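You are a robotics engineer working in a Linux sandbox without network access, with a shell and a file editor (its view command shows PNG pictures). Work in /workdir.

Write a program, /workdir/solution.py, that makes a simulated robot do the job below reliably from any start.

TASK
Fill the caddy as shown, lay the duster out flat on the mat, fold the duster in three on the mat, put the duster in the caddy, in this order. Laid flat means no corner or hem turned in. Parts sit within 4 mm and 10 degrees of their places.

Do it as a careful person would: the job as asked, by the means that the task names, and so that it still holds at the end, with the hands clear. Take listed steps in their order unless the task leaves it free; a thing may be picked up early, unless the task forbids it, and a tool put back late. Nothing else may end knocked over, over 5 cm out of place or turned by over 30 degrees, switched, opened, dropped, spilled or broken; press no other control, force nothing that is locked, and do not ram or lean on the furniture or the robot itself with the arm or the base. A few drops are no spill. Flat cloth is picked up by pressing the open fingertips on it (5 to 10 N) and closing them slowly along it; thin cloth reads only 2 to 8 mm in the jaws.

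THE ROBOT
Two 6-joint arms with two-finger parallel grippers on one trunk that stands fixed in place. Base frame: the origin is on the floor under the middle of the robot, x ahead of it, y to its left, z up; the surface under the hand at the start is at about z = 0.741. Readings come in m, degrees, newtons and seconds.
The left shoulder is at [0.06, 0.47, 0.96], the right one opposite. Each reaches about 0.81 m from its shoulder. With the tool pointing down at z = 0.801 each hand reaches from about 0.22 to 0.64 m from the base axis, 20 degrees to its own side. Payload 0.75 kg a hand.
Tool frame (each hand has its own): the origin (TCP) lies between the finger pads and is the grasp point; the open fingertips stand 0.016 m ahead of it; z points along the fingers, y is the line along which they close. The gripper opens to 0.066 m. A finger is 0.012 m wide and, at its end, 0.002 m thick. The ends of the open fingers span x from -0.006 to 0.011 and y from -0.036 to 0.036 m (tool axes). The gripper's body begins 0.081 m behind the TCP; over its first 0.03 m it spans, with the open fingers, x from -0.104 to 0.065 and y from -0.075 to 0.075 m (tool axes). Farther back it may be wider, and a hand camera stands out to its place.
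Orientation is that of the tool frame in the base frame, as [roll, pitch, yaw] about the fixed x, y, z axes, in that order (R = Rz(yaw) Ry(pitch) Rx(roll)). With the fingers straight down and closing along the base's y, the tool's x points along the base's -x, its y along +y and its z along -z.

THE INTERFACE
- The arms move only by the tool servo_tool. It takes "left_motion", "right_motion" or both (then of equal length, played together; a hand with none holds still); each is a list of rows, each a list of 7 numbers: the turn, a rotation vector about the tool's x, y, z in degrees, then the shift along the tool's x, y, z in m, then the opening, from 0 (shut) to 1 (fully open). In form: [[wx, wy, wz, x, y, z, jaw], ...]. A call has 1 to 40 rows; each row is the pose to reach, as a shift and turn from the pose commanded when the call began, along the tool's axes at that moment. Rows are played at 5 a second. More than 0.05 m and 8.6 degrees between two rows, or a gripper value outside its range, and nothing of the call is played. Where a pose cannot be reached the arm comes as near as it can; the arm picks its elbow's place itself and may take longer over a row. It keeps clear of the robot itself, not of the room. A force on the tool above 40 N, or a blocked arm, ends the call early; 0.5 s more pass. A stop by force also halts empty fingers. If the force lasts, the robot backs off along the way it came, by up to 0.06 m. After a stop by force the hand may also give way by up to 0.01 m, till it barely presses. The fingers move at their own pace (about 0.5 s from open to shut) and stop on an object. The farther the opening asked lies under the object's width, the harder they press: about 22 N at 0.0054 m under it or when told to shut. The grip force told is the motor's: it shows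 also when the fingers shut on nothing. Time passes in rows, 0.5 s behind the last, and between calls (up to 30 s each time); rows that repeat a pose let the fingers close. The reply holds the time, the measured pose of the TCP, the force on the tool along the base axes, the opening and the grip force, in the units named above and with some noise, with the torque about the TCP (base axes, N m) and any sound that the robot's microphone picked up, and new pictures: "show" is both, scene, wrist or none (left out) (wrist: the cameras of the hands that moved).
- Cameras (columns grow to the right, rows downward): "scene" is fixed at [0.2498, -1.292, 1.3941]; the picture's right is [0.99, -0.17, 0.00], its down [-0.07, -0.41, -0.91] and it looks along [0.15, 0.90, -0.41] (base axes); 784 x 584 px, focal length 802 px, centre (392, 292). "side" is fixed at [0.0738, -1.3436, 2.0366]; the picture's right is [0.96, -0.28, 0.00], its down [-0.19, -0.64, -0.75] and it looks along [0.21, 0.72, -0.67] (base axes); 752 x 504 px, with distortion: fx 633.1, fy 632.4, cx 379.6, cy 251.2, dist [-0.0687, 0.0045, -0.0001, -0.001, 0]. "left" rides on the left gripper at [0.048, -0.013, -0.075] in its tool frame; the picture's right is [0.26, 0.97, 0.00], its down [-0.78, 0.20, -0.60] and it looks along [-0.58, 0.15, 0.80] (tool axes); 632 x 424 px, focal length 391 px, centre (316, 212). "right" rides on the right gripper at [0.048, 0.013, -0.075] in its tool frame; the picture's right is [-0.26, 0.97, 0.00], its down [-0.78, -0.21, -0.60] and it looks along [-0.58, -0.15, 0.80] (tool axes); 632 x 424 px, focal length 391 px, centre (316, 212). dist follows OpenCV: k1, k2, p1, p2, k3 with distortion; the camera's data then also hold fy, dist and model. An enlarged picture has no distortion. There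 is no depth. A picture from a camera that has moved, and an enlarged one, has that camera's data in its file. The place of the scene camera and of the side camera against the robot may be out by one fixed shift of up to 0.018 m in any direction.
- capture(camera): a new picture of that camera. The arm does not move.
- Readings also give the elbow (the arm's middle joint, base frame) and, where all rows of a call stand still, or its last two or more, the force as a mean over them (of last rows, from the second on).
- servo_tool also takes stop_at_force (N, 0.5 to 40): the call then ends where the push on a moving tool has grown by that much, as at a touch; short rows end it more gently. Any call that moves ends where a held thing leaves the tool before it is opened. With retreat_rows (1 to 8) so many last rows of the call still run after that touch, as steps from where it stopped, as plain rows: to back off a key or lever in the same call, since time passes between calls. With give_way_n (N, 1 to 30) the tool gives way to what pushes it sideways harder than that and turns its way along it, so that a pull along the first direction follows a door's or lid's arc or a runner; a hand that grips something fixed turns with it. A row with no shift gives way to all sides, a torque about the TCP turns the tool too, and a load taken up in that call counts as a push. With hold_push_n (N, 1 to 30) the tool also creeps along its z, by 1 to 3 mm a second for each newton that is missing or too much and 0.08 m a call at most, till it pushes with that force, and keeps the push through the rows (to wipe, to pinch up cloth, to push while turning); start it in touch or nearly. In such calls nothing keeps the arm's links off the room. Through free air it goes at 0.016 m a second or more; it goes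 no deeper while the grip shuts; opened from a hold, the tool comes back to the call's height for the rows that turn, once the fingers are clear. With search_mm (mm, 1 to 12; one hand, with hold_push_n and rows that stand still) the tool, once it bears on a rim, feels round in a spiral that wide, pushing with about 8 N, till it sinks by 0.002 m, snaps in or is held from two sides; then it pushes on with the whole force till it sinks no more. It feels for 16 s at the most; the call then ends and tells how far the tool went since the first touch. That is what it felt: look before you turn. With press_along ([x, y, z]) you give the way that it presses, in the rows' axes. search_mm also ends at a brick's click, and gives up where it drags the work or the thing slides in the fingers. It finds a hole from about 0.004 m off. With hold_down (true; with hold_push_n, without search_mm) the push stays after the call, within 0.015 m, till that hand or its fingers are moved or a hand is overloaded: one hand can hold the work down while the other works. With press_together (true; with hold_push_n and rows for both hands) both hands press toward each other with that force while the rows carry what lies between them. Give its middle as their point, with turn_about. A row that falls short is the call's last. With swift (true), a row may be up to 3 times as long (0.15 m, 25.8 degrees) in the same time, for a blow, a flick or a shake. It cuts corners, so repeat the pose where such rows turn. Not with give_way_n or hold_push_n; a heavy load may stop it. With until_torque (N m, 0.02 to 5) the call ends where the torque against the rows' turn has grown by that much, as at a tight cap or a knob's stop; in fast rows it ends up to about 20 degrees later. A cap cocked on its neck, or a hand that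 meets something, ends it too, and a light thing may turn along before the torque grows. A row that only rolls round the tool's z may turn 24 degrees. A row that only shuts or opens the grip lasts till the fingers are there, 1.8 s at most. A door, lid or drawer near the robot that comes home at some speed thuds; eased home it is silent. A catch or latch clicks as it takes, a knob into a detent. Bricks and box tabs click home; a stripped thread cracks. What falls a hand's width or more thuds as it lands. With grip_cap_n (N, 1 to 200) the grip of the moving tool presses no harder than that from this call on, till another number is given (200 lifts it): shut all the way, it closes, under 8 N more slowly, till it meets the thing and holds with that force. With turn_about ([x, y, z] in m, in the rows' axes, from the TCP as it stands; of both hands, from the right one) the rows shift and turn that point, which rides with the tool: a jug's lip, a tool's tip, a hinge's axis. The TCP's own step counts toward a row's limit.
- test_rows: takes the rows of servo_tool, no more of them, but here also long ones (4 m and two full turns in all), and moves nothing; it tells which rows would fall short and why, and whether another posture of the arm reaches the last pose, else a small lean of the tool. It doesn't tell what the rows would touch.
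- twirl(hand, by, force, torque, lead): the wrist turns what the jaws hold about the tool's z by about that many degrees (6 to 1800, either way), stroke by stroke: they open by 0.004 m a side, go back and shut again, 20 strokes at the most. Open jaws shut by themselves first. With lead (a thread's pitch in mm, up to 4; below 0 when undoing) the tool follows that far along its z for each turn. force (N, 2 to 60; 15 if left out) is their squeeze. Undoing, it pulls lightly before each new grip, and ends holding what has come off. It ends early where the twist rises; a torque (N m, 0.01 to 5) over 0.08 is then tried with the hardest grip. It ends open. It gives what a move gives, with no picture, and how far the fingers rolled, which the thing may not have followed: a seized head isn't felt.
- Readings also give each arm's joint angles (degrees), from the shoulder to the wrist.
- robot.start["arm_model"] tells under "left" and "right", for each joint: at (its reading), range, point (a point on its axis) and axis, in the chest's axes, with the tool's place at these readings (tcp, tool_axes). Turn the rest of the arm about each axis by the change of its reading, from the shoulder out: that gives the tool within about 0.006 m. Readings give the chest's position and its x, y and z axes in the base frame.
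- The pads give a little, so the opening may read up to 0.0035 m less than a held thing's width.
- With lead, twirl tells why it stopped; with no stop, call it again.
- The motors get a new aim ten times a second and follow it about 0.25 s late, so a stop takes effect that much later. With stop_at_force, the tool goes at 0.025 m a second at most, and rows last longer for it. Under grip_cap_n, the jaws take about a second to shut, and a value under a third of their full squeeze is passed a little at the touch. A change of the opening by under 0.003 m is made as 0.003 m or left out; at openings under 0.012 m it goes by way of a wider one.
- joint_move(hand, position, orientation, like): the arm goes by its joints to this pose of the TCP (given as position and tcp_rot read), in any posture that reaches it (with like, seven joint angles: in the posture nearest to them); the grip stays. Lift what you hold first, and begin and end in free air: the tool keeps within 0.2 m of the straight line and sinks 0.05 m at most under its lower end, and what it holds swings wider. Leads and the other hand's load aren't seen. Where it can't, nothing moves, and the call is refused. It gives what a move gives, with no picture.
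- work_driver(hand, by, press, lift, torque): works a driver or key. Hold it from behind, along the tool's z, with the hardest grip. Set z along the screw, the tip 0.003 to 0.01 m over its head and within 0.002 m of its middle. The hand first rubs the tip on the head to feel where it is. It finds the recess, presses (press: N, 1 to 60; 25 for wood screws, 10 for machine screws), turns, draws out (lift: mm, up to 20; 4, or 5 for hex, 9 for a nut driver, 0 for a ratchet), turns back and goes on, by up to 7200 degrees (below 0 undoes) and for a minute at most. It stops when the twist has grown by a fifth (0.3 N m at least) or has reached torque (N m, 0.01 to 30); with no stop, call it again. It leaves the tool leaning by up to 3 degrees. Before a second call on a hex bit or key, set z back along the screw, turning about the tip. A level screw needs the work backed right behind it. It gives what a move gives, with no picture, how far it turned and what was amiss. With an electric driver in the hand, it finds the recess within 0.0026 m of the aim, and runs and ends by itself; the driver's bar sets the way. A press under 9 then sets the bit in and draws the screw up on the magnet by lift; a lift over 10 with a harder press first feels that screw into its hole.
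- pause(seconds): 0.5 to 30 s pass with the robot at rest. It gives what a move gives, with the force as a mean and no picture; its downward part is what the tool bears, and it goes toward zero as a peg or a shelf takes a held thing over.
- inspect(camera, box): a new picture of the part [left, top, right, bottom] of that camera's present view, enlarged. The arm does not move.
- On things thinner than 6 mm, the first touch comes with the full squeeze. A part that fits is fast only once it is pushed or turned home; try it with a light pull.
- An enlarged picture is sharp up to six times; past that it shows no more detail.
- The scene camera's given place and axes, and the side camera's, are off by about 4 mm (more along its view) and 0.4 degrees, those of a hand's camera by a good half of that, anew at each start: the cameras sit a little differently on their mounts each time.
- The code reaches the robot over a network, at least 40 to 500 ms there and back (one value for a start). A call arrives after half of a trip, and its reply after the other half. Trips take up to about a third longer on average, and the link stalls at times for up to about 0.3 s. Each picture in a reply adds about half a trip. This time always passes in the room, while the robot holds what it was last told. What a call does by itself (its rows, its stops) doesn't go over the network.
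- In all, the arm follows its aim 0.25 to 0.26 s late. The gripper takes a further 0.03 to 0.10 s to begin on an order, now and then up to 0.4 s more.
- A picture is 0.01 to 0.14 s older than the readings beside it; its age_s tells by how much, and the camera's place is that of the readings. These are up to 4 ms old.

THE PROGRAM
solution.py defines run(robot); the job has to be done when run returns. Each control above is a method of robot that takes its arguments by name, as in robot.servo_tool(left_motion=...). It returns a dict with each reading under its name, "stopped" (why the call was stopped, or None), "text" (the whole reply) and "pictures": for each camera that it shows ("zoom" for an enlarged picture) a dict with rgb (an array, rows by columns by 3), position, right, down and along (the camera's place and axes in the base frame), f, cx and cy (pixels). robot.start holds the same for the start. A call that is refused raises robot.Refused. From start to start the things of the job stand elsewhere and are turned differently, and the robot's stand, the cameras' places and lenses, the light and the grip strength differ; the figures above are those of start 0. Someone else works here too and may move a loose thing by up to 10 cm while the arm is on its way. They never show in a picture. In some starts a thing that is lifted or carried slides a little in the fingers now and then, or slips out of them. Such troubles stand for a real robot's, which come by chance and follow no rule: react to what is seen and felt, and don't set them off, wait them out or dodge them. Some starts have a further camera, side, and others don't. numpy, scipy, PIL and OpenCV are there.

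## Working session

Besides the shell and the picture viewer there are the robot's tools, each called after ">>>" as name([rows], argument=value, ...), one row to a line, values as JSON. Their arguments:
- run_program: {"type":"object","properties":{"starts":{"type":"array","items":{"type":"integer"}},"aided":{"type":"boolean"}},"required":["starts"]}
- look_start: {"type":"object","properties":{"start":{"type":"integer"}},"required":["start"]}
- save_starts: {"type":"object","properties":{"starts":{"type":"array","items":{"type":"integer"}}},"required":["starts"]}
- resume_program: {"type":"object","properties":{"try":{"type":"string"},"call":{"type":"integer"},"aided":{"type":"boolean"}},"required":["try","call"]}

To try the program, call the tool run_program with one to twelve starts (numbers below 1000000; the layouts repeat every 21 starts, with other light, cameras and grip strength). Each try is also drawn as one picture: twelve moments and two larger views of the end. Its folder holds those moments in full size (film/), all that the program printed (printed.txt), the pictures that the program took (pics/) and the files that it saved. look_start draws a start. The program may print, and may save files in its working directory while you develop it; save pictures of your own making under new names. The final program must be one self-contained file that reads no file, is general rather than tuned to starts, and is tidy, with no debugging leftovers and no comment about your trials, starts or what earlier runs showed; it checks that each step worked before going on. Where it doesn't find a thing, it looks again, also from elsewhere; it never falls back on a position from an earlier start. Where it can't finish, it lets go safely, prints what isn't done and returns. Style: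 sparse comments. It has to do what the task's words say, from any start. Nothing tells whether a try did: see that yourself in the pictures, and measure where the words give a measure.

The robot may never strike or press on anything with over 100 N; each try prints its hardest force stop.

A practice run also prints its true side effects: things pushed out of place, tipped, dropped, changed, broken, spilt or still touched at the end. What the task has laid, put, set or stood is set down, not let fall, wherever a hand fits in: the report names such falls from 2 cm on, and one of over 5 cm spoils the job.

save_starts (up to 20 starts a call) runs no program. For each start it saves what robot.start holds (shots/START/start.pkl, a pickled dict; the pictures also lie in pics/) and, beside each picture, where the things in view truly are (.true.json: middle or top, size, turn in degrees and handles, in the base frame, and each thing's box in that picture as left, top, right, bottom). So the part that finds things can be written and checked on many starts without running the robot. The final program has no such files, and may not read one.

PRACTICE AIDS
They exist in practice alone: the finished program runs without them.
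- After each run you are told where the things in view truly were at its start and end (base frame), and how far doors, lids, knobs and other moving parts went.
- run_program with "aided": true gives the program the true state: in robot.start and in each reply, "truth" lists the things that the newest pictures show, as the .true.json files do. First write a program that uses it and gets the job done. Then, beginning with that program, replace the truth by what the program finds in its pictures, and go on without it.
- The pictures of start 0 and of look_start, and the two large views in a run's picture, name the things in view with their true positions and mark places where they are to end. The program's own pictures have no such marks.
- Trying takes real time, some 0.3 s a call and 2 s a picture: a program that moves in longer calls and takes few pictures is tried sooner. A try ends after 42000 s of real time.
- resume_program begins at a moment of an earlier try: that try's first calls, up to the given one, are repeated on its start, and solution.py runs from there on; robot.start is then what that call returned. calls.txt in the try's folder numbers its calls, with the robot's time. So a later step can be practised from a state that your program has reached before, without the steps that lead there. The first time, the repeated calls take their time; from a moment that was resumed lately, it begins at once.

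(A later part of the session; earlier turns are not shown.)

```bash
cd /workdir && cat src/e_cloth.py
```

```text
SIDE = 0.28
CLOTH = MAT_TOP + 0.002
SCOOP, BITE = 0.036, 0.027
INSET = BITE / np.sqrt(2)


class Outline:
    """The duster as it shows from above."""

    def __init__(self, sights, centre, half, z=CLOTH + 0.002, materials=("duster", "tan")):
        step = 0.001
        points = grid(centre, half, step, z)
        share = sum(sight.view.sample(sight.share(*materials) * sight.free, points) for sight in sights)
        free = sum(sight.view.sample(sight.free, points) for sight in sights)
        mask = ndimage.binary_fill_holes(largest(tidy(share > 0.4 * np.maximum(free, 1), 5, 3)))
        self.area = mask.sum() * step ** 2
        if self.area < 0.001:
            raise Mishap("the duster is not where it was")
        contour = max(cv2.findContours(np.uint8(mask), cv2.RETR_EXTERNAL, cv2.CHAIN_APPROX_NONE)[0], key=len)[:, 0]
        rim = ndimage.gaussian_filter1d(points[contour[:, 1], contour[:, 0], :2], 1.0, axis=0, mode="wrap")
        way = np.r_[0, np.cumsum(np.linalg.norm(np.diff(rim, axis=0), axis=1))]
        self.rim = np.stack([np.interp(np.arange(0, way[-1], step), way, rim[:, k]) for k in (0, 1)], 1)
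        free[[0, -1]] = free[:, [0, -1]] = 0
        self.true = values(ndimage.minimum_filter(free, 7), (self.rim - points[0, 0, :2])[:, ::-1] / step) > 0.5
        self.centre = points[mask][:, :2].mean(0)

    def corners(self, arm=30, widest=128):
        """The sharp tips of the outline, each with the way in along its middle."""
        before, after = (unit(np.roll(self.rim, k, 0) - self.rim) for k in (arm, -arm))
        convex = np.sign(cv2.contourArea(np.float32(self.rim), True)) * (after[:, 0] * before[:, 1] - after[:, 1] * before[:, 0]) > 0
        angle = np.where(convex, np.degrees(np.arccos(np.clip((before * after).sum(1), -1, 1))), 180)
        tips = (angle == ndimage.minimum_filter1d(angle, 41, mode="wrap")) & (angle < widest)
        tips &= ndimage.minimum_filter1d(self.true, 21, mode="wrap")
        return [(self.rim[i], unit(before[i] + after[i])) for i in np.flatnonzero(tips)]

    def corner(self, way):
        """The tip that lies farthest that way."""
        corners = [corner for corner in self.corners() if corner[1] @ unit(way) < -0.3]
        if not corners:
            raise Mishap("no corner of the duster shows")
        return max(corners, key=lambda corner: corner[0] @ way)

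    def box(self):
        """Middle, length, width and the way along the smallest rectangle round it."""
        centre, size, angle = cv2.minAreaRect(np.float32(self.rim))
        return np.array(centre), max(size), min(size), heading(angle + 90 * (size[1] > size[0]))


def with_tips_at(tip, R, jaw=None):
    return tip + 0.0053 * abs(R[2, 0]) * UP - R @ TIP, R, jaw


def tips_of(arm):
    p, R = arm.aim
    return p + R @ TIP - 0.0053 * abs(R[2, 0]) * UP


def posture(R):
    """The tool's facing, and its lean as a vector."""
    tilt = np.cross(-UP, R[:, 2])
    lean = np.arcsin(min(1, norm(tilt)))
    return bearing(-(turn(-unit(tilt) * lean) @ R)[:2, 0]), np.degrees(lean) * unit(R[:2, 2])


def leaning(facing, lean):
    return tool(facing, norm(lean), bearing(lean))


def level_tool(arm, spots, facing):
    """The tool with both fingertips level, leaning no more than it must to reach the spots."""
    lean = arm.lean_for([at(spot, z) for spot in spots for z in (CLOTH, CLOTH + 0.04)], facing)
    if lean is None:
        raise Mishap(f"the duster is out of the {arm.name} hand's reach")
    return tool(facing, lean)


def best_facing(arm, spot, wanted):
    """The facing next to the wanted one, either way round, with which the hand gets at the spot."""
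    radial = arm.facing(spot)
    wanted = radial + wrap(wanted - radial, 180)
    options = []
    for facing in np.linspace(wanted, radial, 7):
        lean = arm.lean_for([at(spot, CLOTH), at(spot, CLOTH + 0.04)], facing)
        if lean is not None:
            options.append((lean + 0.3 * abs(facing - wanted), facing))
    return min(options, default=(0, radial))[1]


class Duster:
    """Spreads the duster on the mat, folds it and lays it in the caddy."""

    def __init__(self, rig, kit):
        self.rig, self.kit, self.mat = rig, kit, kit.mat
        self.near = self.mat[0] - MAT_HALF[0] + 0.02
        self.middle = np.array([self.near + SIDE / 2, max(0.0, self.mat[1] - 0.065)])

    def see(self, centre, half, arms=None):
        """The outline about this place, each hand looking at its side of it."""
        arms = arms or self.rig.arms
        shift = np.array([0, half[1] / 3 * (len(arms) - 1)])
        outline = Outline(gaze(self.rig, {arm: (centre + arm.side * shift, half - shift) for arm in arms}), centre, (0.32, 0.32))
        say('see', round(outline.area / SIDE ** 2, 3), outline.true.mean().round(2), np.array(outline.box()[1:3]), [c[0].round(3) for c in outline.corners()]); duster()  #D
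        return outline

    def press(self, poses, force):
        """Bring the fingertips down on the cloth; returns the pushes that give this force."""
        rig = self.rig
        rig.play({arm: arm.path((p + 0.035 * UP, R, jaw), (p + 0.015 * UP,), speed=0.1) for arm, (p, R, jaw) in poses.items()})
        rig.settle(*poses, within=0.002, tries=2)
        push = dict.fromkeys(poses, force)
        for _ in range(3):
            rig.play({arm: arm.path((pose[0],), speed=0.05) for arm, pose in poses.items()}, push=push)
            lack = {arm: force + 4 - arm.force[2] for arm in poses}
            if max(map(abs, lack.values())) < 3:
                break
            push = {arm: push[arm] + np.clip(lack[arm], -8, 8) for arm in poses}
        return push

    def pinch(self, poses, force=10):
        """Press, shut and lift a little; returns the hands that came up empty."""
        rig, push = self.rig, self.press(poses, force)
        paths = {}
        for arm in poses:
            (p, R), jaws = arm.aim, np.linspace(arm.jaw, 0.24, int(arm.jaw / 0.16))[1:]
            paths[arm] = [(p + (max(jaw, 0.1) - arm.jaw) * OPENING / 2 * abs(R[2, 1]) * UP, R, jaw) for jaw in np.r_[jaws, 0, 0]]
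        rig.play(paths, push=push)
        for _ in range(2):
            if rig.stopped or not all(arm.squeeze > 2 and arm.gap < 0.014 for arm in poses):
                rig.play({arm: [arm.aim + (0.0,)] for arm in poses}, push=push)
        for _ in range(2):
            if rig.play({arm: arm.path((pose[0] + 0.012 * UP, None, 0.0), speed=0.03) for arm, pose in poses.items()}, touch=True):
                break
        say('pinch', [(arm.gap, arm.squeeze) for arm in poses])  #D
        return [arm for arm in poses if arm.gap < 0.0006]

    def take_corners(self, corners):
        """Each hand looks at its corner from close by and scoops it up along the diagonal."""
        rig, corners = self.rig, dict(corners)

        def scoop(arm, bite, width):
            tip, inward = corners[arm]
            spot = tip + (bite - width / 2) * inward
            R = level_tool(arm, [spot], best_facing(arm, spot, bearing(inward) + 90))
            return with_tips_at(at(spot, CLOTH - 0.001), R, width / OPENING)

        for bite, width in ((BITE, SCOOP), (BITE + 0.005, SCOOP), (BITE + 0.012, SCOOP)):
            poses = {arm: scoop(arm, bite, width) for arm in corners}
            rig.play({arm: arm.path((p + R @ [0.035, 0, -0.085] + 0.02 * norm(R[:2, 2]) * UP, R, 1.0), rest=1) for arm, (p, R, _) in poses.items()})
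            for arm, (tip, inward) in corners.items():
                outline = Outline([Sight(rig.look(arm.name))], tip, (0.09, 0.09))
                found = [corner for corner in outline.corners(20) if norm(corner[0] - tip) < 0.03 and corner[1] @ inward > 0.6]
                say('corner', tip, round(bearing(inward)), [((c[0] - tip).round(3), round(bearing(c[1]))) for c in found])  #D
                if not found:
                    raise Mishap("the duster's corner is not where it was")
                tip, way = max(found, key=lambda corner: -corner[0] @ inward)
                corners[arm] = tip, unit(inward + way)
            empty = self.pinch({arm: scoop(arm, bite, width) for arm in corners})
            corners = {arm: corners[arm] for arm in empty}
            if not corners:
                return
            self.lift(empty, 0.02)
        raise Mishap("the duster's corner could not be picked up")

    def carry(self, ways, facings=None, step=0.022, level=False):
        """Lead the fingertips through these points, leaning outward where the reach calls for it."""
        ways = {arm: np.array([tips_of(arm)] + list(way)) for arm, way in ways.items()}
        legs = np.max([np.linalg.norm(np.diff(way, axis=0), axis=1) for way in ways.values()], 0)
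        marks = np.r_[0, np.cumsum(np.maximum(np.ceil(legs / step), 1))]
        rows = np.arange(1, marks[-1] + 1)
        paths = {}
        for arm, way in ways.items():
            tips = np.stack([np.interp(rows, marks, way[:, k]) for k in range(3)], 1)
            facing, lean = posture(arm.aim[1])
            faces = facing + wrap((facings or {}).get(arm, facing) - facing) * rows / rows[-1]
            last = posture(level_tool(arm, tips[-1:], faces[-1]))[1] if level else lean
            leans = lean + np.outer(rows / rows[-1], last - lean)
            outward = np.array([heading(arm.facing(tip)) for tip in tips])
            extra = np.array([self.extra_lean(arm, *row) for row in zip(tips, faces, leans, outward)])
            extra = (extra - 4.0 * np.abs(rows[:, None] - rows)).max(1)
            paths[arm] = [with_tips_at(tip, leaning(*row), arm.jaw) for tip, *row in zip(tips, faces, leans + extra[:, None] * outward)]
        self.rig.play(paths)
        say('carried', [(arm.gap, arm.force.round(0)) for arm in ways])  #D
        if self.rig.stopped or min(arm.gap for arm in ways) < 0.0005:
            raise Mishap("the duster slipped")

    @staticmethod
    def extra_lean(arm, tip, facing, lean, outward):
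        for extra in range(80):
            total = lean + extra * outward
            R = leaning(facing, total)
            if arm.stretch(tip - R @ TIP, R) <= EASY_REACH + (FULL_REACH - EASY_REACH) * min(norm(total) / 38, 1) ** 2:
                return extra
        raise Mishap(f"the {arm.name} hand cannot take the duster that far")

    def lift(self, arms, rise):
        self.rig.play({arm: arm.path((arm.aim[0] + rise * UP - 0.04 * at(arm.aim[1][:2, 2], 0),), speed=0.12) for arm in arms})

    def put(self, slides, z=CLOTH, width=0.025, force=5):
        """Set the pinches down, and wipe them out as the fingers open."""
        spots = {arm: with_tips_at(at(tips_of(arm), z), arm.aim[1])[0] for arm in slides}
        push = dict.fromkeys(slides, force)
        self.rig.play({arm: arm.path((spot,), speed=0.06) for arm, spot in spots.items()}, push=push)
        self.rig.play({arm: [(spots[arm] + k / 6 * at(slide, 0), arm.aim[1], min(k / 3, 1) * width / OPENING) for k in range(1, 7)]
                       for arm, slide in slides.items()}, push=push)
        self.lift(slides, 0.06)

    def fetch(self, outline):
        """Draw the duster over to where both hands reach its near corners."""
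        arm = self.rig.left
        self.take_corners({arm: outline.corner([-1, -1])})
        start, goal = tips_of(arm), at([self.near + 0.09, self.middle[1] - 0.08], CLOTH + 0.012)
        self.carry({arm: [at([start[0] + 0.015, start[1] + 0.35 * (goal[1] - start[1])], goal[2]), goal]}, {arm: -55}, step=0.03, level=True)
        self.put({arm: 0.025 * heading(-125)})

    def hands(self, x, z, slack=0.002):
        return {arm: at([x, self.middle[1] + arm.side * (SIDE / 2 - INSET - slack)], z) for arm in self.rig.arms}

    def lead(self, *stops, **options):
        """Both hands, a duster's width apart, go through these pairs of x and z."""
        stops = [self.hands(*stop) for stop in stops]
        self.carry({arm: [stop[arm] for stop in stops] for arm in self.rig.arms}, **options)

    def square_on(self):
        return {arm: posture(arm.aim[1])[0] + wrap(45 * arm.side - posture(arm.aim[1])[0], 180) for arm in self.rig.arms}

    def take_near_corners(self, outline):
        self.take_corners({arm: outline.corner([-1, arm.side]) for arm in self.rig.arms})

    def spread(self, outline):
        """Let the duster hang from its near corners, then lay it down toward the robot."""
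        self.take_near_corners(outline)
        start, far, end = np.mean([tips_of(arm)[0] for arm in self.rig.arms]), min(self.near + 0.35, 0.69), self.near + INSET + 0.005
        self.lead((0.6 * start + 0.4 * far, 0.93), (far, CLOTH + 0.29), facings=self.square_on(), step=0.03)
        self.lead((far - 0.04, CLOTH + 0.245), (end + 0.08, CLOTH + 0.03), (end, CLOTH + 0.012), step=0.025, level=True)
        self.put({arm: 0.025 * unit([-1, arm.side]) for arm in self.rig.arms})

    def fold(self, outline, V):
        """Pleat the duster: the far third stays, the middle one is laid out over it, the near one back over that."""
        third, low = SIDE / 3, CLOTH + 0.015
        self.take_near_corners(outline)
        snap(self.rig, 'pinched')  #D
        start = 0.275
        crease = start - INSET + 2 * third + 0.004
        top = 2 * third - INSET
        self.lead((start, low), facings=self.square_on(), step=0.015)
        snap(self.rig, 'pulled')  #D
        self.lead((start + 0.35 * top, CLOTH + 0.5 * top), (crease - 0.01, CLOTH + top + V['h1']), (crease + 0.03, CLOTH + top + V['h1'] - 0.005), step=0.02)
        if V['snap']: snap(self.rig, 'top')  #D
        self.lead((crease + third + V['over'], CLOTH + third - INSET + V['h2']), step=0.015)
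        if V['snap']: snap(self.rig, 'out')  #D
        self.lead((crease + third - 0.03, CLOTH + third - INSET + V['h2'] - 0.003), (crease + INSET + V['end'], CLOTH + 0.02), step=0.012, level=True)
        self.put({arm: 0.025 * unit([-1, arm.side]) for arm in self.rig.arms}, z=CLOTH + 0.002, force=V['force'])

    def stow(self, outline, V):
        """Scoop up all three layers at the strip's end, let it hang, and lay it along the tray."""
        rig, arm = self.rig, self.rig.right
        bite, width, bank, force = V['scoop']
        middle, _, _, along = outline.box()
        along = along * np.sign(along[1])
        offsets = outline.rim - middle
        end = (offsets @ along)[np.abs(offsets @ planar(90) @ along) < 0.012].min()
        spot = middle + (end + bite - width / 2) * along
        facing = bearing(along) - 90
        R = turn(np.radians(bank) * at(heading(facing), 0)) @ level_tool(arm, [spot], facing)
        pose = with_tips_at(at(spot, CLOTH - 0.001 + width / 2 * abs(R[2, 1])), R, width / OPENING)
        go(rig, arm, (pose[0] + 0.05 * UP,) + pose[1:])
        if self.pinch({arm: pose}, force):
            raise Mishap("the folded duster could not be picked up")
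        rig.look("right")  #D
        tray, way = placed(at(TRAY, 0), self.kit.caddy)[:2], heading(self.kit.caddy[3])
        floor, hang = BENCH + 0.006, SIDE - bite + 0.01
        self.carry({arm: [at(spot + 0.015 * along, 0.80), at(spot + 0.04 * along - [0.03, 0], 1.0), at(spot - [0.06, 0], 1.11)]}, step=0.025, level=True)
        snap(rig, 'hung')  #D
        self.carry({arm: [at(tray - 0.02 * way, 1.11), at(tray + 0.125 * way, floor + hang + 0.045)]}, {arm: bearing(way) - 90}, step=0.015)
        snap(rig, 'above')  #D
        near = bite - SIDE / 2 - 0.008
        self.carry({arm: [at(tray + 0.128 * way, floor + hang), at(tray + (near + 0.025) * way, floor + 0.04), at(tray + near * way, floor + 0.018)]},
                   step=0.015, level=True)
        self.put({arm: -0.008 * way}, z=floor + 0.005, width=0.036, force=3)
        return tray
```

```bash
cd /workdir && cat src/b_bench.py src/c_sight.py
```

```text
def blurred(rgb, sigma=1.0):
    return cv2.GaussianBlur(rgb.astype(np.float32), (0, 0), sigma)


def tidy(mask, close=0, open_=0):
    mask = mask.astype(np.uint8)
    for size, how in ((close, cv2.MORPH_CLOSE), (open_, cv2.MORPH_OPEN)):
        if size:
            mask = cv2.morphologyEx(mask, how, cv2.getStructuringElement(cv2.MORPH_ELLIPSE, (size, size)))
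    return mask > 0


def largest(mask):
    labels, count = ndimage.label(mask)
    return labels == 1 + np.bincount(labels.ravel())[1:].argmax() if count else mask


def is_green(image, least=0.035):
    r, g, b = np.moveaxis(image, -1, 0)
    return (g - r > least * (g + r + 10)) & (g > 0.88 * b) & (g > 30)


def grid(centre, half, step, z):
    """Points of a level grid; rows run along x, columns along y."""
    xs, ys = (centre[i] + np.arange(-half[i], half[i] + step / 2, step) for i in (0, 1))
    x, y = np.meshgrid(xs, ys, indexing="ij")
    return np.stack([x, y, np.full_like(x, z)], -1)


def rectangles(votes, points, half, yaws):
    """For each yaw, the most votes that a rectangle covers on a grid, and its x, y and yaw there."""
    step = points[1, 0, 0] - points[0, 0, 0]
    for yaw in yaws:
        local = grid((0, 0), [np.ceil(norm(half) / step) * step] * 2, step, 0)[..., :2] @ planar(yaw)
        kernel = (np.abs(local) <= half).all(-1).astype(np.float32)
        score = cv2.filter2D(np.float32(votes), -1, kernel / kernel.sum(), borderType=cv2.BORDER_CONSTANT)
        index = np.unravel_index(score.argmax(), score.shape)
        yield score[index], np.r_[points[index][:2], yaw]


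def rough_mat(views):
    """Where a rectangle of the mat's size covers most green: x, y, yaw."""
    step = 0.005
    points = grid((0.5, 0.0), (0.45, 0.7), step, MAT_TOP)
    votes = np.zeros(points.shape[:2], np.float32)
    for view in views:
        image = blurred(view.rgb, 2.0)
        green = is_green(image, 0.015)
        pale = (image[..., 0] > image[..., 1]) & (image[..., 0] > 90)
        votes += view.sample(green.astype(np.float32) - pale, points)
    cover, place = max(rectangles(votes, points, MAT_HALF, range(-20, 21, 4)), key=lambda fit: fit[0])
    return place if cover > 0.3 else None


def mat_border(view):
    """Pixels where the mat meets the bare bench, and pixels just outside them."""
    image = blurred(view.rgb)
    green = tidy(is_green(blurred(view.rgb, 1.5)), 5, 5)
    labels, count = ndimage.label(green)
    sizes = np.bincount(labels.ravel())
    green &= sizes[labels] > 0.3 * sizes[1:].max(initial=0)
    outlines = cv2.findContours(green.astype(np.uint8), cv2.RETR_EXTERNAL, cv2.CHAIN_APPROX_NONE)[0]
    if not outlines:
        return np.zeros((0, 2)), np.zeros((0, 2))
    pixels = np.vstack([outline[::5, 0] for outline in outlines])
    pixels = pixels[view.inside(pixels, 8)]
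    dv, du = np.gradient(blurred(green, 4.0))
    normals = -unit(np.c_[du[pixels[:, 1], pixels[:, 0]], dv[pixels[:, 1], pixels[:, 0]]])
    steps = np.arange(-6, 6.1, 0.25)
    line = pixels[:, None] + normals[:, None] * steps[:, None]
    profile = values(image, line)
    inner, outer = profile[:, :8].mean(1), profile[:, -8:].mean(1)
    bare = (outer[:, 0] > 1.3 * inner[:, 0]) & (outer[:, 2] > 0.62 * outer[:, 0]) & (outer[:, 1] > 0.8 * outer[:, 0])
    peak = np.gradient(profile[..., 0], axis=1)[:, 6:-6].argmax(1) + 6
    edge = pixels + normals * steps[peak, None]
    return edge[bare], (edge + 3 * normals)[bare]


def values(image, pixels):
    where = [pixels[..., 1], pixels[..., 0]]
    if image.ndim == 2:
        return ndimage.map_coordinates(image, where, order=1, mode="nearest")
    return np.stack([values(image[..., k], pixels) for k in range(image.shape[2])], -1)


class Fingertips:
    """The edges of the open fingertips in a hand's pictures; they tell how its camera sits."""

    # In the tool's axes, y from the pad outward: the finger on the camera's side, and the other.
    OUTLINES = np.array([[[13.45, 7.2, -4], [8.9, 0.05, 16], [-1.65, 0, 16], [-3.75, 0, -9]],
                         [[13.0, 7.3, -4], [8.55, 0.1, 16], [-1.8, 0.1, 16], [-7.0, 0.1, -9]]]) / 1000

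    def __init__(self, arm, views):
        self.eye, self.view = arm.eye, views[0]
        near = np.sign(arm.eye[0][1])
        self.corners = (self.OUTLINES + [0, OPENING / 2, 0]) * np.array([[[1, near, 1]], [[1, -near, 1]]])
        image = blurred(np.mean([view.rgb.mean(-1) for view in views], 0), 0.8)
        shade = np.log(image + 15)
        shifts = np.stack(np.meshgrid(*[np.arange(-45, 46, 1.5)] * 2), -1).reshape(-1, 1, 1, 2)
        steps = np.arange(-6, 6.01, 0.2)
        self.pixels = []
        for start, along, out in zip(*self.edges(np.zeros(6))):
            out = out[:, None] * np.sign(((start - start.mean(0) + along / 2) * out).sum(-1))[:, None, None]
            pixels = start[:, None] + along[:, None] * np.linspace(0.15, 0.85, 10)[:, None]
            contrast = values(shade, pixels + shifts + 3 * out) - values(shade, pixels + shifts - 3 * out)
            pixels = pixels + shifts[np.clip(contrast, -0.5, 0.5).sum((1, 2)).argmax()]
            profile = values(image, pixels[:, :, None] + out[:, :, None] * steps[:, None])
            peak = ndimage.gaussian_filter1d(profile, 4, order=1).argmax(-1)
            self.pixels.append(pixels + out * steps[peak, None])

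    def edges(self, mount):
        c, C = self.eye
        local = (self.corners - c - C @ mount[3:]) @ C @ turn(mount[:3])
        uv = local[..., :2] / local[..., 2:] * self.view.f + self.view.centre
        along = np.diff(uv, axis=1)
        return uv[:, :-1], along, unit(along[..., ::-1] * [1, -1])

    def misses(self, mount):
        start, _, out = self.edges(mount)
        return ((np.array(self.pixels) - start[:, :, None]) * out[:, :, None]).sum(-1).ravel()


class Survey:
    """Fits the mat's place, the joints' offsets and the cameras' mounts to the mat's border."""

    def __init__(self, rig, mat):
        self.rig, self.mat, self.sights, self.tips = rig, np.array(mat, float), [], []

    def add(self, view, source):
        edge, outer = mat_border(view)
        if len(edge) >= 15:
            self.sights.append((view, source, edge, outer))

    def sides(self, view, edge, outer):
        local = lambda pixels: (view.onto(pixels, MAT_TOP)[:, :2] - self.mat[:2]) @ planar(self.mat[2])
        here = local(edge)
        outward = local(outer) - here
        beyond = np.abs(here) - MAT_HALF
        cost = np.abs(beyond) + np.maximum(beyond[:, ::-1], 0) + 0.1 * (unit(outward) * np.sign(here) < 0.5)
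        axis = cost.argmin(1)
        rows = np.arange(len(axis))
        keep = cost[rows, axis] < 0.08
        return axis[keep], np.sign(here[rows, axis])[keep], edge[keep]

    def solve(self, scales=(15.0, 4.0, 1.0)):
        rig = self.rig
        names = list(rig.fixed)
        start = np.r_[self.mat[:2], np.radians(self.mat[2]),
                      np.ravel([np.r_[arm.offset, arm.mount] for arm in rig.arms]),
                      np.ravel([rig.fixed[name] for name in names]), np.zeros(6 * len(self.sights))]
        spread = np.r_[1, 1, 1, np.tile(np.r_[np.radians([1.2, 0.8, 0.9, 3, 1.5, 2.5]), [0.003] * 3, 0.0015, 0.0015, 0.003], 2),
                       np.tile([0.006] * 3 + [0.012] * 3, len(names))]
        first = len(spread)
        spread = np.r_[spread, np.full(6 * len(self.sights), np.radians(0.1))]
        prior = np.r_[start[:3], np.zeros(len(start) - 3)]

        def columns(i):
            source = self.sights[i][1]
            if source in names:
                return np.r_[0:3, 27 + 6 * names.index(source) + np.arange(6)]
            return np.r_[0:3, 3 + 12 * rig.arms.index(source) + np.arange(12), first + 6 * i + np.arange(6)]

        def misses(i, x, match=None):
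            view, source = self.sights[i][:2]
            if source in names:
                view.move(x[3:])
            else:
                view.correct(source, x[3:9] + x[15:], x[9:15])
            if match is None:
                return None
            axis, sign, edge = match
            points = view.onto(edge, MAT_TOP)
            local = (points[:, :2] - x[:2]) @ planar(np.degrees(x[2]))
            return (local[np.arange(len(axis)), axis] * sign - MAT_HALF[axis]) * 390 / np.linalg.norm(points - view.c, axis=1)

        def pull(own, misses, scale):
            r = misses(x[own])
            J = np.stack([misses(x[own] + 1e-5 * e) - r for e in np.eye(len(own))], 1) / 1e-5
            weight = 0.1 / scale ** 2 / (1 + (r / scale) ** 2)
            H[np.ix_(own, own)] += J.T @ (J * weight[:, None])
            g[own] += J.T @ (r * weight)
            self.misfit.append(np.median(np.abs(r)) if len(r) else np.inf)

        x = start
        for scale in np.repeat(scales, 4):
            H, g = np.diag(spread ** -2.0), (x - prior) / spread ** 2
            self.mat = np.r_[x[:2], np.degrees(x[2])]
            self.misfit = []
            for i, (view, _, edge, outer) in enumerate(self.sights):
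                own = columns(i)
                misses(i, x[own])
                match = self.sides(view, edge, outer)
                pull(own, lambda y: misses(i, y, match), scale)
            for k, tips in enumerate(self.tips):
                pull(9 + 12 * k + np.arange(6), tips.misses, 0.6 * scale)
            x = x - np.linalg.solve(H, g)
        self.mat = np.r_[x[:2], np.degrees(x[2])]
        for k, arm in enumerate(rig.arms):
            arm.offset, arm.mount = x[3 + 12 * k:9 + 12 * k], x[9 + 12 * k:15 + 12 * k]
        for k, name in enumerate(names):
            rig.fixed[name] = x[27 + 6 * k:33 + 6 * k]


def eye_pose(arm, eye, facing, lean, bank=0.0):
    """The tool's pose that puts the hand's camera at `eye`."""
    R = tool(facing, lean) @ turn([np.radians(bank), 0, 0])
    return np.asarray(eye, float) - R @ arm.eye[0], R


def survey_bench(rig):
    pictures = rig.robot.start["pictures"]
    views = {name: rig.view(name, picture) for name, picture in pictures.items()}
    mat = rough_mat(views.values())
    if mat is None:
        raise Failed("the mat was not found")
    survey = Survey(rig, mat)
    for name, view in views.items():
        survey.add(view, name if name in rig.fixed else getattr(rig, name))
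    # Camera's place from the mat's near edge and from its middle line, height, facing, lean.
    stations = [(0.04, 0.19, 0.40, 0, -18), (0.20, 0.33, 0.33, -65, -14), (0.00, 0.16, 0.24, -45, 2),
                (0.13, 0.15, 0.20, 75, -5), (0.12, 0.30, 0.20, -5, 8), (-0.01, 0.34, 0.30, -30, -10)]
    seen = {arm: [] for arm in rig.arms}
    for dx, dy, height, facing, lean in stations:
        paths = {}
        for arm in rig.arms:
            eye = np.array([mat[0] - MAT_HALF[0] + dx, mat[1] + arm.side * dy, BENCH + height + 0.04])
            p, R = eye_pose(arm, eye, arm.side * facing, lean)
            while arm.stretch(p, R) > 0.55:
                p[:2] += 0.01 * unit(arm.shoulder[:2] - p[:2])
            paths[arm] = arm.path((p, R), rest=1)
        rig.play(paths)
        for arm in rig.arms:
            seen[arm].append(rig.look(arm.name))
            survey.add(seen[arm][-1], arm)
    survey.tips = [Fingertips(arm, seen[arm]) for arm in rig.arms]
    survey.solve()
    cloth = grid(survey.mat, MAT_HALF - 0.02, 0.01, MAT_TOP)
    for arm in rig.arms:
        colours = np.vstack([view.sample(blurred(view.rgb, 2), cloth).reshape(-1, 3) for view in seen[arm] + [views[arm.name]]])
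        balance = np.float32(MAT_RGB / np.median(colours[is_green(colours, 0.06)], 0))
        for view in seen[arm]:
            view.rgb, view.gain = view.rgb * balance, view.gain * balance
        rig.gain[arm.name] = seen[arm][0].gain
    return survey.mat, seen


# Each material from shade to light, with the camera balanced on the mat.
PALETTE = {
    "bench": [(70, 64, 49), (130, 122, 103), (182, 173, 151), (235, 225, 200)],
    "mat": [(30, 42, 32), (60, 80, 65), (80, 105, 85), (115, 137, 119), (160, 178, 160)],
    "grey": [(8, 8, 8), (66, 67, 69), (150, 151, 150), (280, 280, 275)],
    "duster": [(60, 48, 14), (140, 118, 44), (199, 172, 60), (245, 215, 85), (200, 176, 88), (150, 129, 66)],
    "lid": [(26, 50, 37), (50, 84, 66), (67, 119, 93), (105, 160, 132), (94, 132, 114), (42, 68, 56)],
    "amber": [(45, 21, 6), (105, 58, 22), (140, 90, 55)],
    "dark": [(28, 19, 14), (54, 38, 29), (99, 74, 64), (135, 107, 97)],
    "tan": [(70, 51, 30), (124, 94, 60), (186, 148, 101), (290, 250, 178), (223, 190, 130), (160, 129, 80), (105, 80, 44)],
    "caddy": [(50, 31, 18), (115, 79, 50), (198, 143, 98), (260, 190, 133)],
}
# The corners of a finger in the tool's axes, y from the pad outward.
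FINGER = np.array([[x, y, z] for xs, ys, z in (((-3, 10), (-1, 3), 17), ((-8, 15), (-1, 10), -4), ((-22, 24), (-1, 36), -60))
                   for x in xs for y in ys]) / 1000


def tint(rgb):
    r, g, b = np.moveaxis(np.log(np.asarray(rgb, np.float32) + 8), -1, 0)
    return np.stack([r - g, 0.8 * (b - g), 0.3 * g], -1)


@lru_cache(4)
def colour_table(gain):
    """For every colour of a camera, how likely each material is; bright colours clip."""
    levels = np.arange(2, 256, 4)
    colours = tint(np.stack(np.meshgrid(levels, levels, levels, indexing="ij"), -1).reshape(-1, 3) * gain)
    weights = []
    for shades in map(np.array, PALETTE.values()):
        shades = np.vstack([np.geomspace(a, b, 10) for a, b in zip(shades, shades[1:])])
        distance = cKDTree(tint(np.minimum(shades, 254 * np.array(gain)))).query(colours)[0]
        weights.append((1 + (distance / 0.05) ** 2) ** -2.0)
    return dict(zip(PALETTE, np.float32(weights / (np.sum(weights, 0) + 0.01))))


def pick_up(image, pixels):
    pixels = np.clip(pixels, -1e4, 1e4).astype(np.float32)
    return cv2.remap(image, pixels[..., 0], pixels[..., 1], cv2.INTER_LINEAR)


class Sight:
    """A hand's view, sorted by material."""

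    def __init__(self, view):
        self.view = view
        self.image = blurred(view.rgb, 0.7)
        index = np.clip(blurred(view.rgb, 1.0) / view.gain / 4, 0, 63).astype(np.int32)
        self.index = index @ np.array([4096, 64, 1], np.int32)
        self.shade = np.log(self.image + 20)
        self.free = np.zeros(self.index.shape, np.float32)
        self.free[4:-4, 4:-4] = 1
        p, R = view.tool
        for side in (1, -1):
            self.hide(p + (FINGER + [0, view.gap / 2, 0]) * [1, side, 1] @ R.T)

    def hide(self, points):
        pixels = np.clip(self.view.project(points), -5e3, 5e3)
        cv2.fillConvexPoly(self.free, cv2.convexHull(pixels.round().astype(np.int32)), 0)

    def share(self, *materials):
        table = colour_table(tuple(self.view.gain))
        return sum(table[name] for name in materials)[self.index]

    def silhouette(self, points, count=48):
        """Points round the outline of a convex solid, and its outward normals in the picture."""
        pixels = self.view.project(points)
        hull = cv2.convexHull(pixels.astype(np.float32), returnPoints=False)[:, 0]
        hull = np.r_[hull, hull[0]]
        steps = np.diff(pixels[hull], axis=0)
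        way = np.r_[0, np.cumsum(np.linalg.norm(steps, axis=1))]
        t = (np.arange(count) + 0.5) / count * way[-1]
        rim = np.stack([np.interp(t, way, points[hull, k]) for k in range(3)], 1)
        return rim, unit(steps[np.clip(np.searchsorted(way, t) - 1, 0, len(steps) - 1)][:, ::-1] * [1, -1])

    def edges(self, rim, normals, shifts, reach, share=None):
        """For each shift of the rim: how much of it shows as an edge, and how much of it is in view."""
        pixels = self.view.project(rim + shifts[:, None])
        inner, outer = pixels - reach * normals, pixels + reach * normals
        free = pick_up(self.free, inner) * pick_up(self.free, outer)
        step = np.tanh(np.linalg.norm(pick_up(self.shade, inner) - pick_up(self.shade, outer), axis=-1) / 0.45)
        if share is not None:
            inner, outer = pick_up(share, inner - normals), pick_up(share, outer + normals)
            step = 0.5 * (step * (0.3 + 0.7 * inner) + inner - 1.6 * outer)
        return (step * free).mean(1), free.mean(1)


def drum(radius, *heights, centre=(0, 0)):
    return np.array([at(centre + radius * heading(a), z) for z in heights for a in range(0, 360, 10)])


def slab(half, *heights, centre=(0, 0)):
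    return np.array([at(np.add(centre, np.multiply(half, s)), z) for z in heights for s in ((1, 1), (-1, 1), (-1, -1), (1, -1))])


def placed(points, place):
    """Points of a thing at x, y, z with a yaw and, if more follows, a turn about its own axes."""
    axes = turn(np.radians(place[3]) * UP)
    return points @ (axes @ turn(place[4:]) if len(place) > 4 else axes).T + place[:3]


def refine(score, place, passes):
    """Grid search about a place; each pass gives the span and step of the shift, then of the yaw."""
    best = 0.0
    for span, step, swing, tick in passes:
        shifts = grid((0, 0), (span, span), step, 0).reshape(-1, 3)
        yaws = place[3] + np.arange(-swing, swing + tick / 2, tick)
        scores = np.array([score(np.r_[place[:3], yaw, place[4:]], shifts, step) for yaw in yaws])
        k, i = np.unravel_index(scores.argmax(), scores.shape)
        best, place = float(scores[k, i]), np.r_[place[:3] + shifts[i], yaws[k], place[4:]]
    return best, place


def reach_for(sight, place, step):
    return max(1.3, 1.2 * step * sight.view.f[0] / norm(place[:3] - sight.view.c))


class Part:
    """A part of the kit: its size, its looks as convex pieces, and its socket in the caddy."""

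    def __init__(self, name, width, height, socket, pieces, length=None):
        self.name, self.width, self.height = name, width, height
        self.socket, self.pieces = np.array(socket), pieces
        self.round = length is None
        self.half = np.array([length or width, width]) / 2
        self.solid = np.vstack([points for points, _ in pieces])

    def scorer(self, sights, sunk=0.0):
        shares = [[sight.share(*materials) for _, materials in self.pieces] for sight in sights]

        def score(place, shifts, step):
            found = seen = 0
            for sight, maps in zip(sights, shares):
                for (points, _), share in zip(self.pieces, maps):
                    rim, normals = sight.silhouette(placed(np.maximum(points, [-1, -1, sunk]), place))
                    shown, free = sight.edges(rim, normals, shifts, reach_for(sight, place, step), share)
                    found, seen = found + shown, seen + free
            return found / (seen + 0.2 * len(self.pieces))
        return score

    def candidates(self, sights, centre, half, z, count):
        """Places where the part's colours fill its volume."""
        step = 0.003
        points = grid(centre, half, step, z)
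        fill = 1.0
        for solid, materials in self.pieces:
            found, seen = 0, 1
            for sight in sights:
                share = sight.share(*materials) * sight.free
                for height in np.linspace(solid[:, 2].min(), solid[:, 2].max(), 4):
                    found = found + sight.view.sample(share, points + height * UP)
                    seen = seen + sight.view.sample(sight.free, points + height * UP)
            fill = fill * blurred(found / seen, 0.25 * self.width / step) ** (1 / len(self.pieces))
        peaks = (fill == ndimage.maximum_filter(fill, 7)) & (fill > 0.15)
        return [np.r_[p, 0] for p in points[peaks][np.argsort(-fill[peaks])[:count]]]

    def find(self, sights, centre, half, z):
        """The best place for the part within a patch of the bench, and how well it fits there."""
        score = self.scorer(sights)
        turns = (0, 0, 0) if self.round else (90, 10, 2)
        passes = [(0.012, 0.002, turns[0], 10), (0.003, 0.0006, turns[1], 2), (0.0008, 0.0002, turns[2], 0.5)]
        rough = [refine(score, place, passes[:1]) for place in self.candidates(sights, centre, half, z, 8)]
        fits = [refine(score, place, passes[1:]) for _, place in sorted(rough, key=lambda fit: -fit[0])[:3]]
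        return max(fits, key=lambda fit: fit[0], default=(0.0, None))


PLAY = 0.0004
STICK = np.vstack([drum(0.008, 0.0, 0.046), drum(0.0056, 0.05)])
# In the leaflet's order.
PARTS = [
    Part("oil bottle", 0.030, 0.083, (0.118, 0.068),
         [(drum(0.015, 0.0, 0.056), ("amber", "caddy")), (drum(0.010, 0.071, 0.083), ("grey",))]),
    Part("dark stick", 0.016, 0.050, (0.054, 0.068), [(STICK, ("dark",))]),
    Part("pale stick", 0.016, 0.050, (0.004, 0.068), [(STICK, ("tan",))]),
    Part("cork block", 0.024, 0.036, (-0.052, 0.068), [(slab((0.022, 0.012), 0.0, 0.036), ("tan",))], length=0.044),
    Part("beeswax tin", 0.046, 0.034, (-0.120, 0.068), [(drum(0.023, 0.023, 0.034), ("lid",))]),
]
CADDY_HALF = np.array([0.163, 0.102])
CADDY_TOP = BENCH + 0.030
TRAY, TRAY_HALF = np.array([0.0, -0.032]), np.array([0.156, 0.063])


def caddy_rims():
    """Points on the edges of the caddy's top, and the way across each."""
    loops = [slab(CADDY_HALF, 0), slab(TRAY_HALF, 0, centre=TRAY)]
    for part in PARTS:
        loops.append(drum(part.width / 2 + PLAY, 0, centre=part.socket) if part.round else slab(part.half[::-1] + PLAY, 0, centre=part.socket))
    points, across = [], []
    for loop in loops:
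        for a, b in zip(loop, np.roll(loop, -1, 0)):
            count = 1 if len(loop) > 4 else int(np.clip(norm(b - a) / 0.004, 5, 30))
            points += [a + (b - a) * (k + 0.5) / count for k in range(count)]
            across += [np.cross(unit(b - a), UP)] * count
    return np.array(points), np.array(across)


def caddy_scorer(sights):
    points, across = caddy_rims()

    def score(place, shifts, step):
        found = seen = 0
        rim, along = placed(points, place), placed(points + 0.001 * np.cross(across, UP), place)
        for sight in sights:
            normals = unit(sight.view.project(along) - sight.view.project(rim))[:, ::-1] * [1, -1]
            shown, free = sight.edges(rim, normals, shifts, reach_for(sight, place, step))
            found, seen = found + shown, seen + free
        return found / (seen + 0.05)
    return score


def find_caddy(sights, centre, half):
    step = 0.005
    points = grid(centre, np.add(half, 0.25), step, CADDY_TOP)
    votes = sum(sight.view.sample((sight.share("caddy") - 0.4) * sight.free, points) for sight in sights)
    score, fits = caddy_scorer(sights), []
    for _, (x, y, yaw) in sorted(rectangles(votes, points, CADDY_HALF, range(-60, 61, 5)), key=lambda fit: -fit[0])[:3]:
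        fits.append(refine(score, np.r_[x, y, CADDY_TOP, yaw], [(0.03, 0.003, 3, 1.5), (0.004, 0.001, 1.5, 0.5), (0.001, 0.00025, 0.4, 0.1)]))
    return max(fits, key=lambda fit: fit[0])
```

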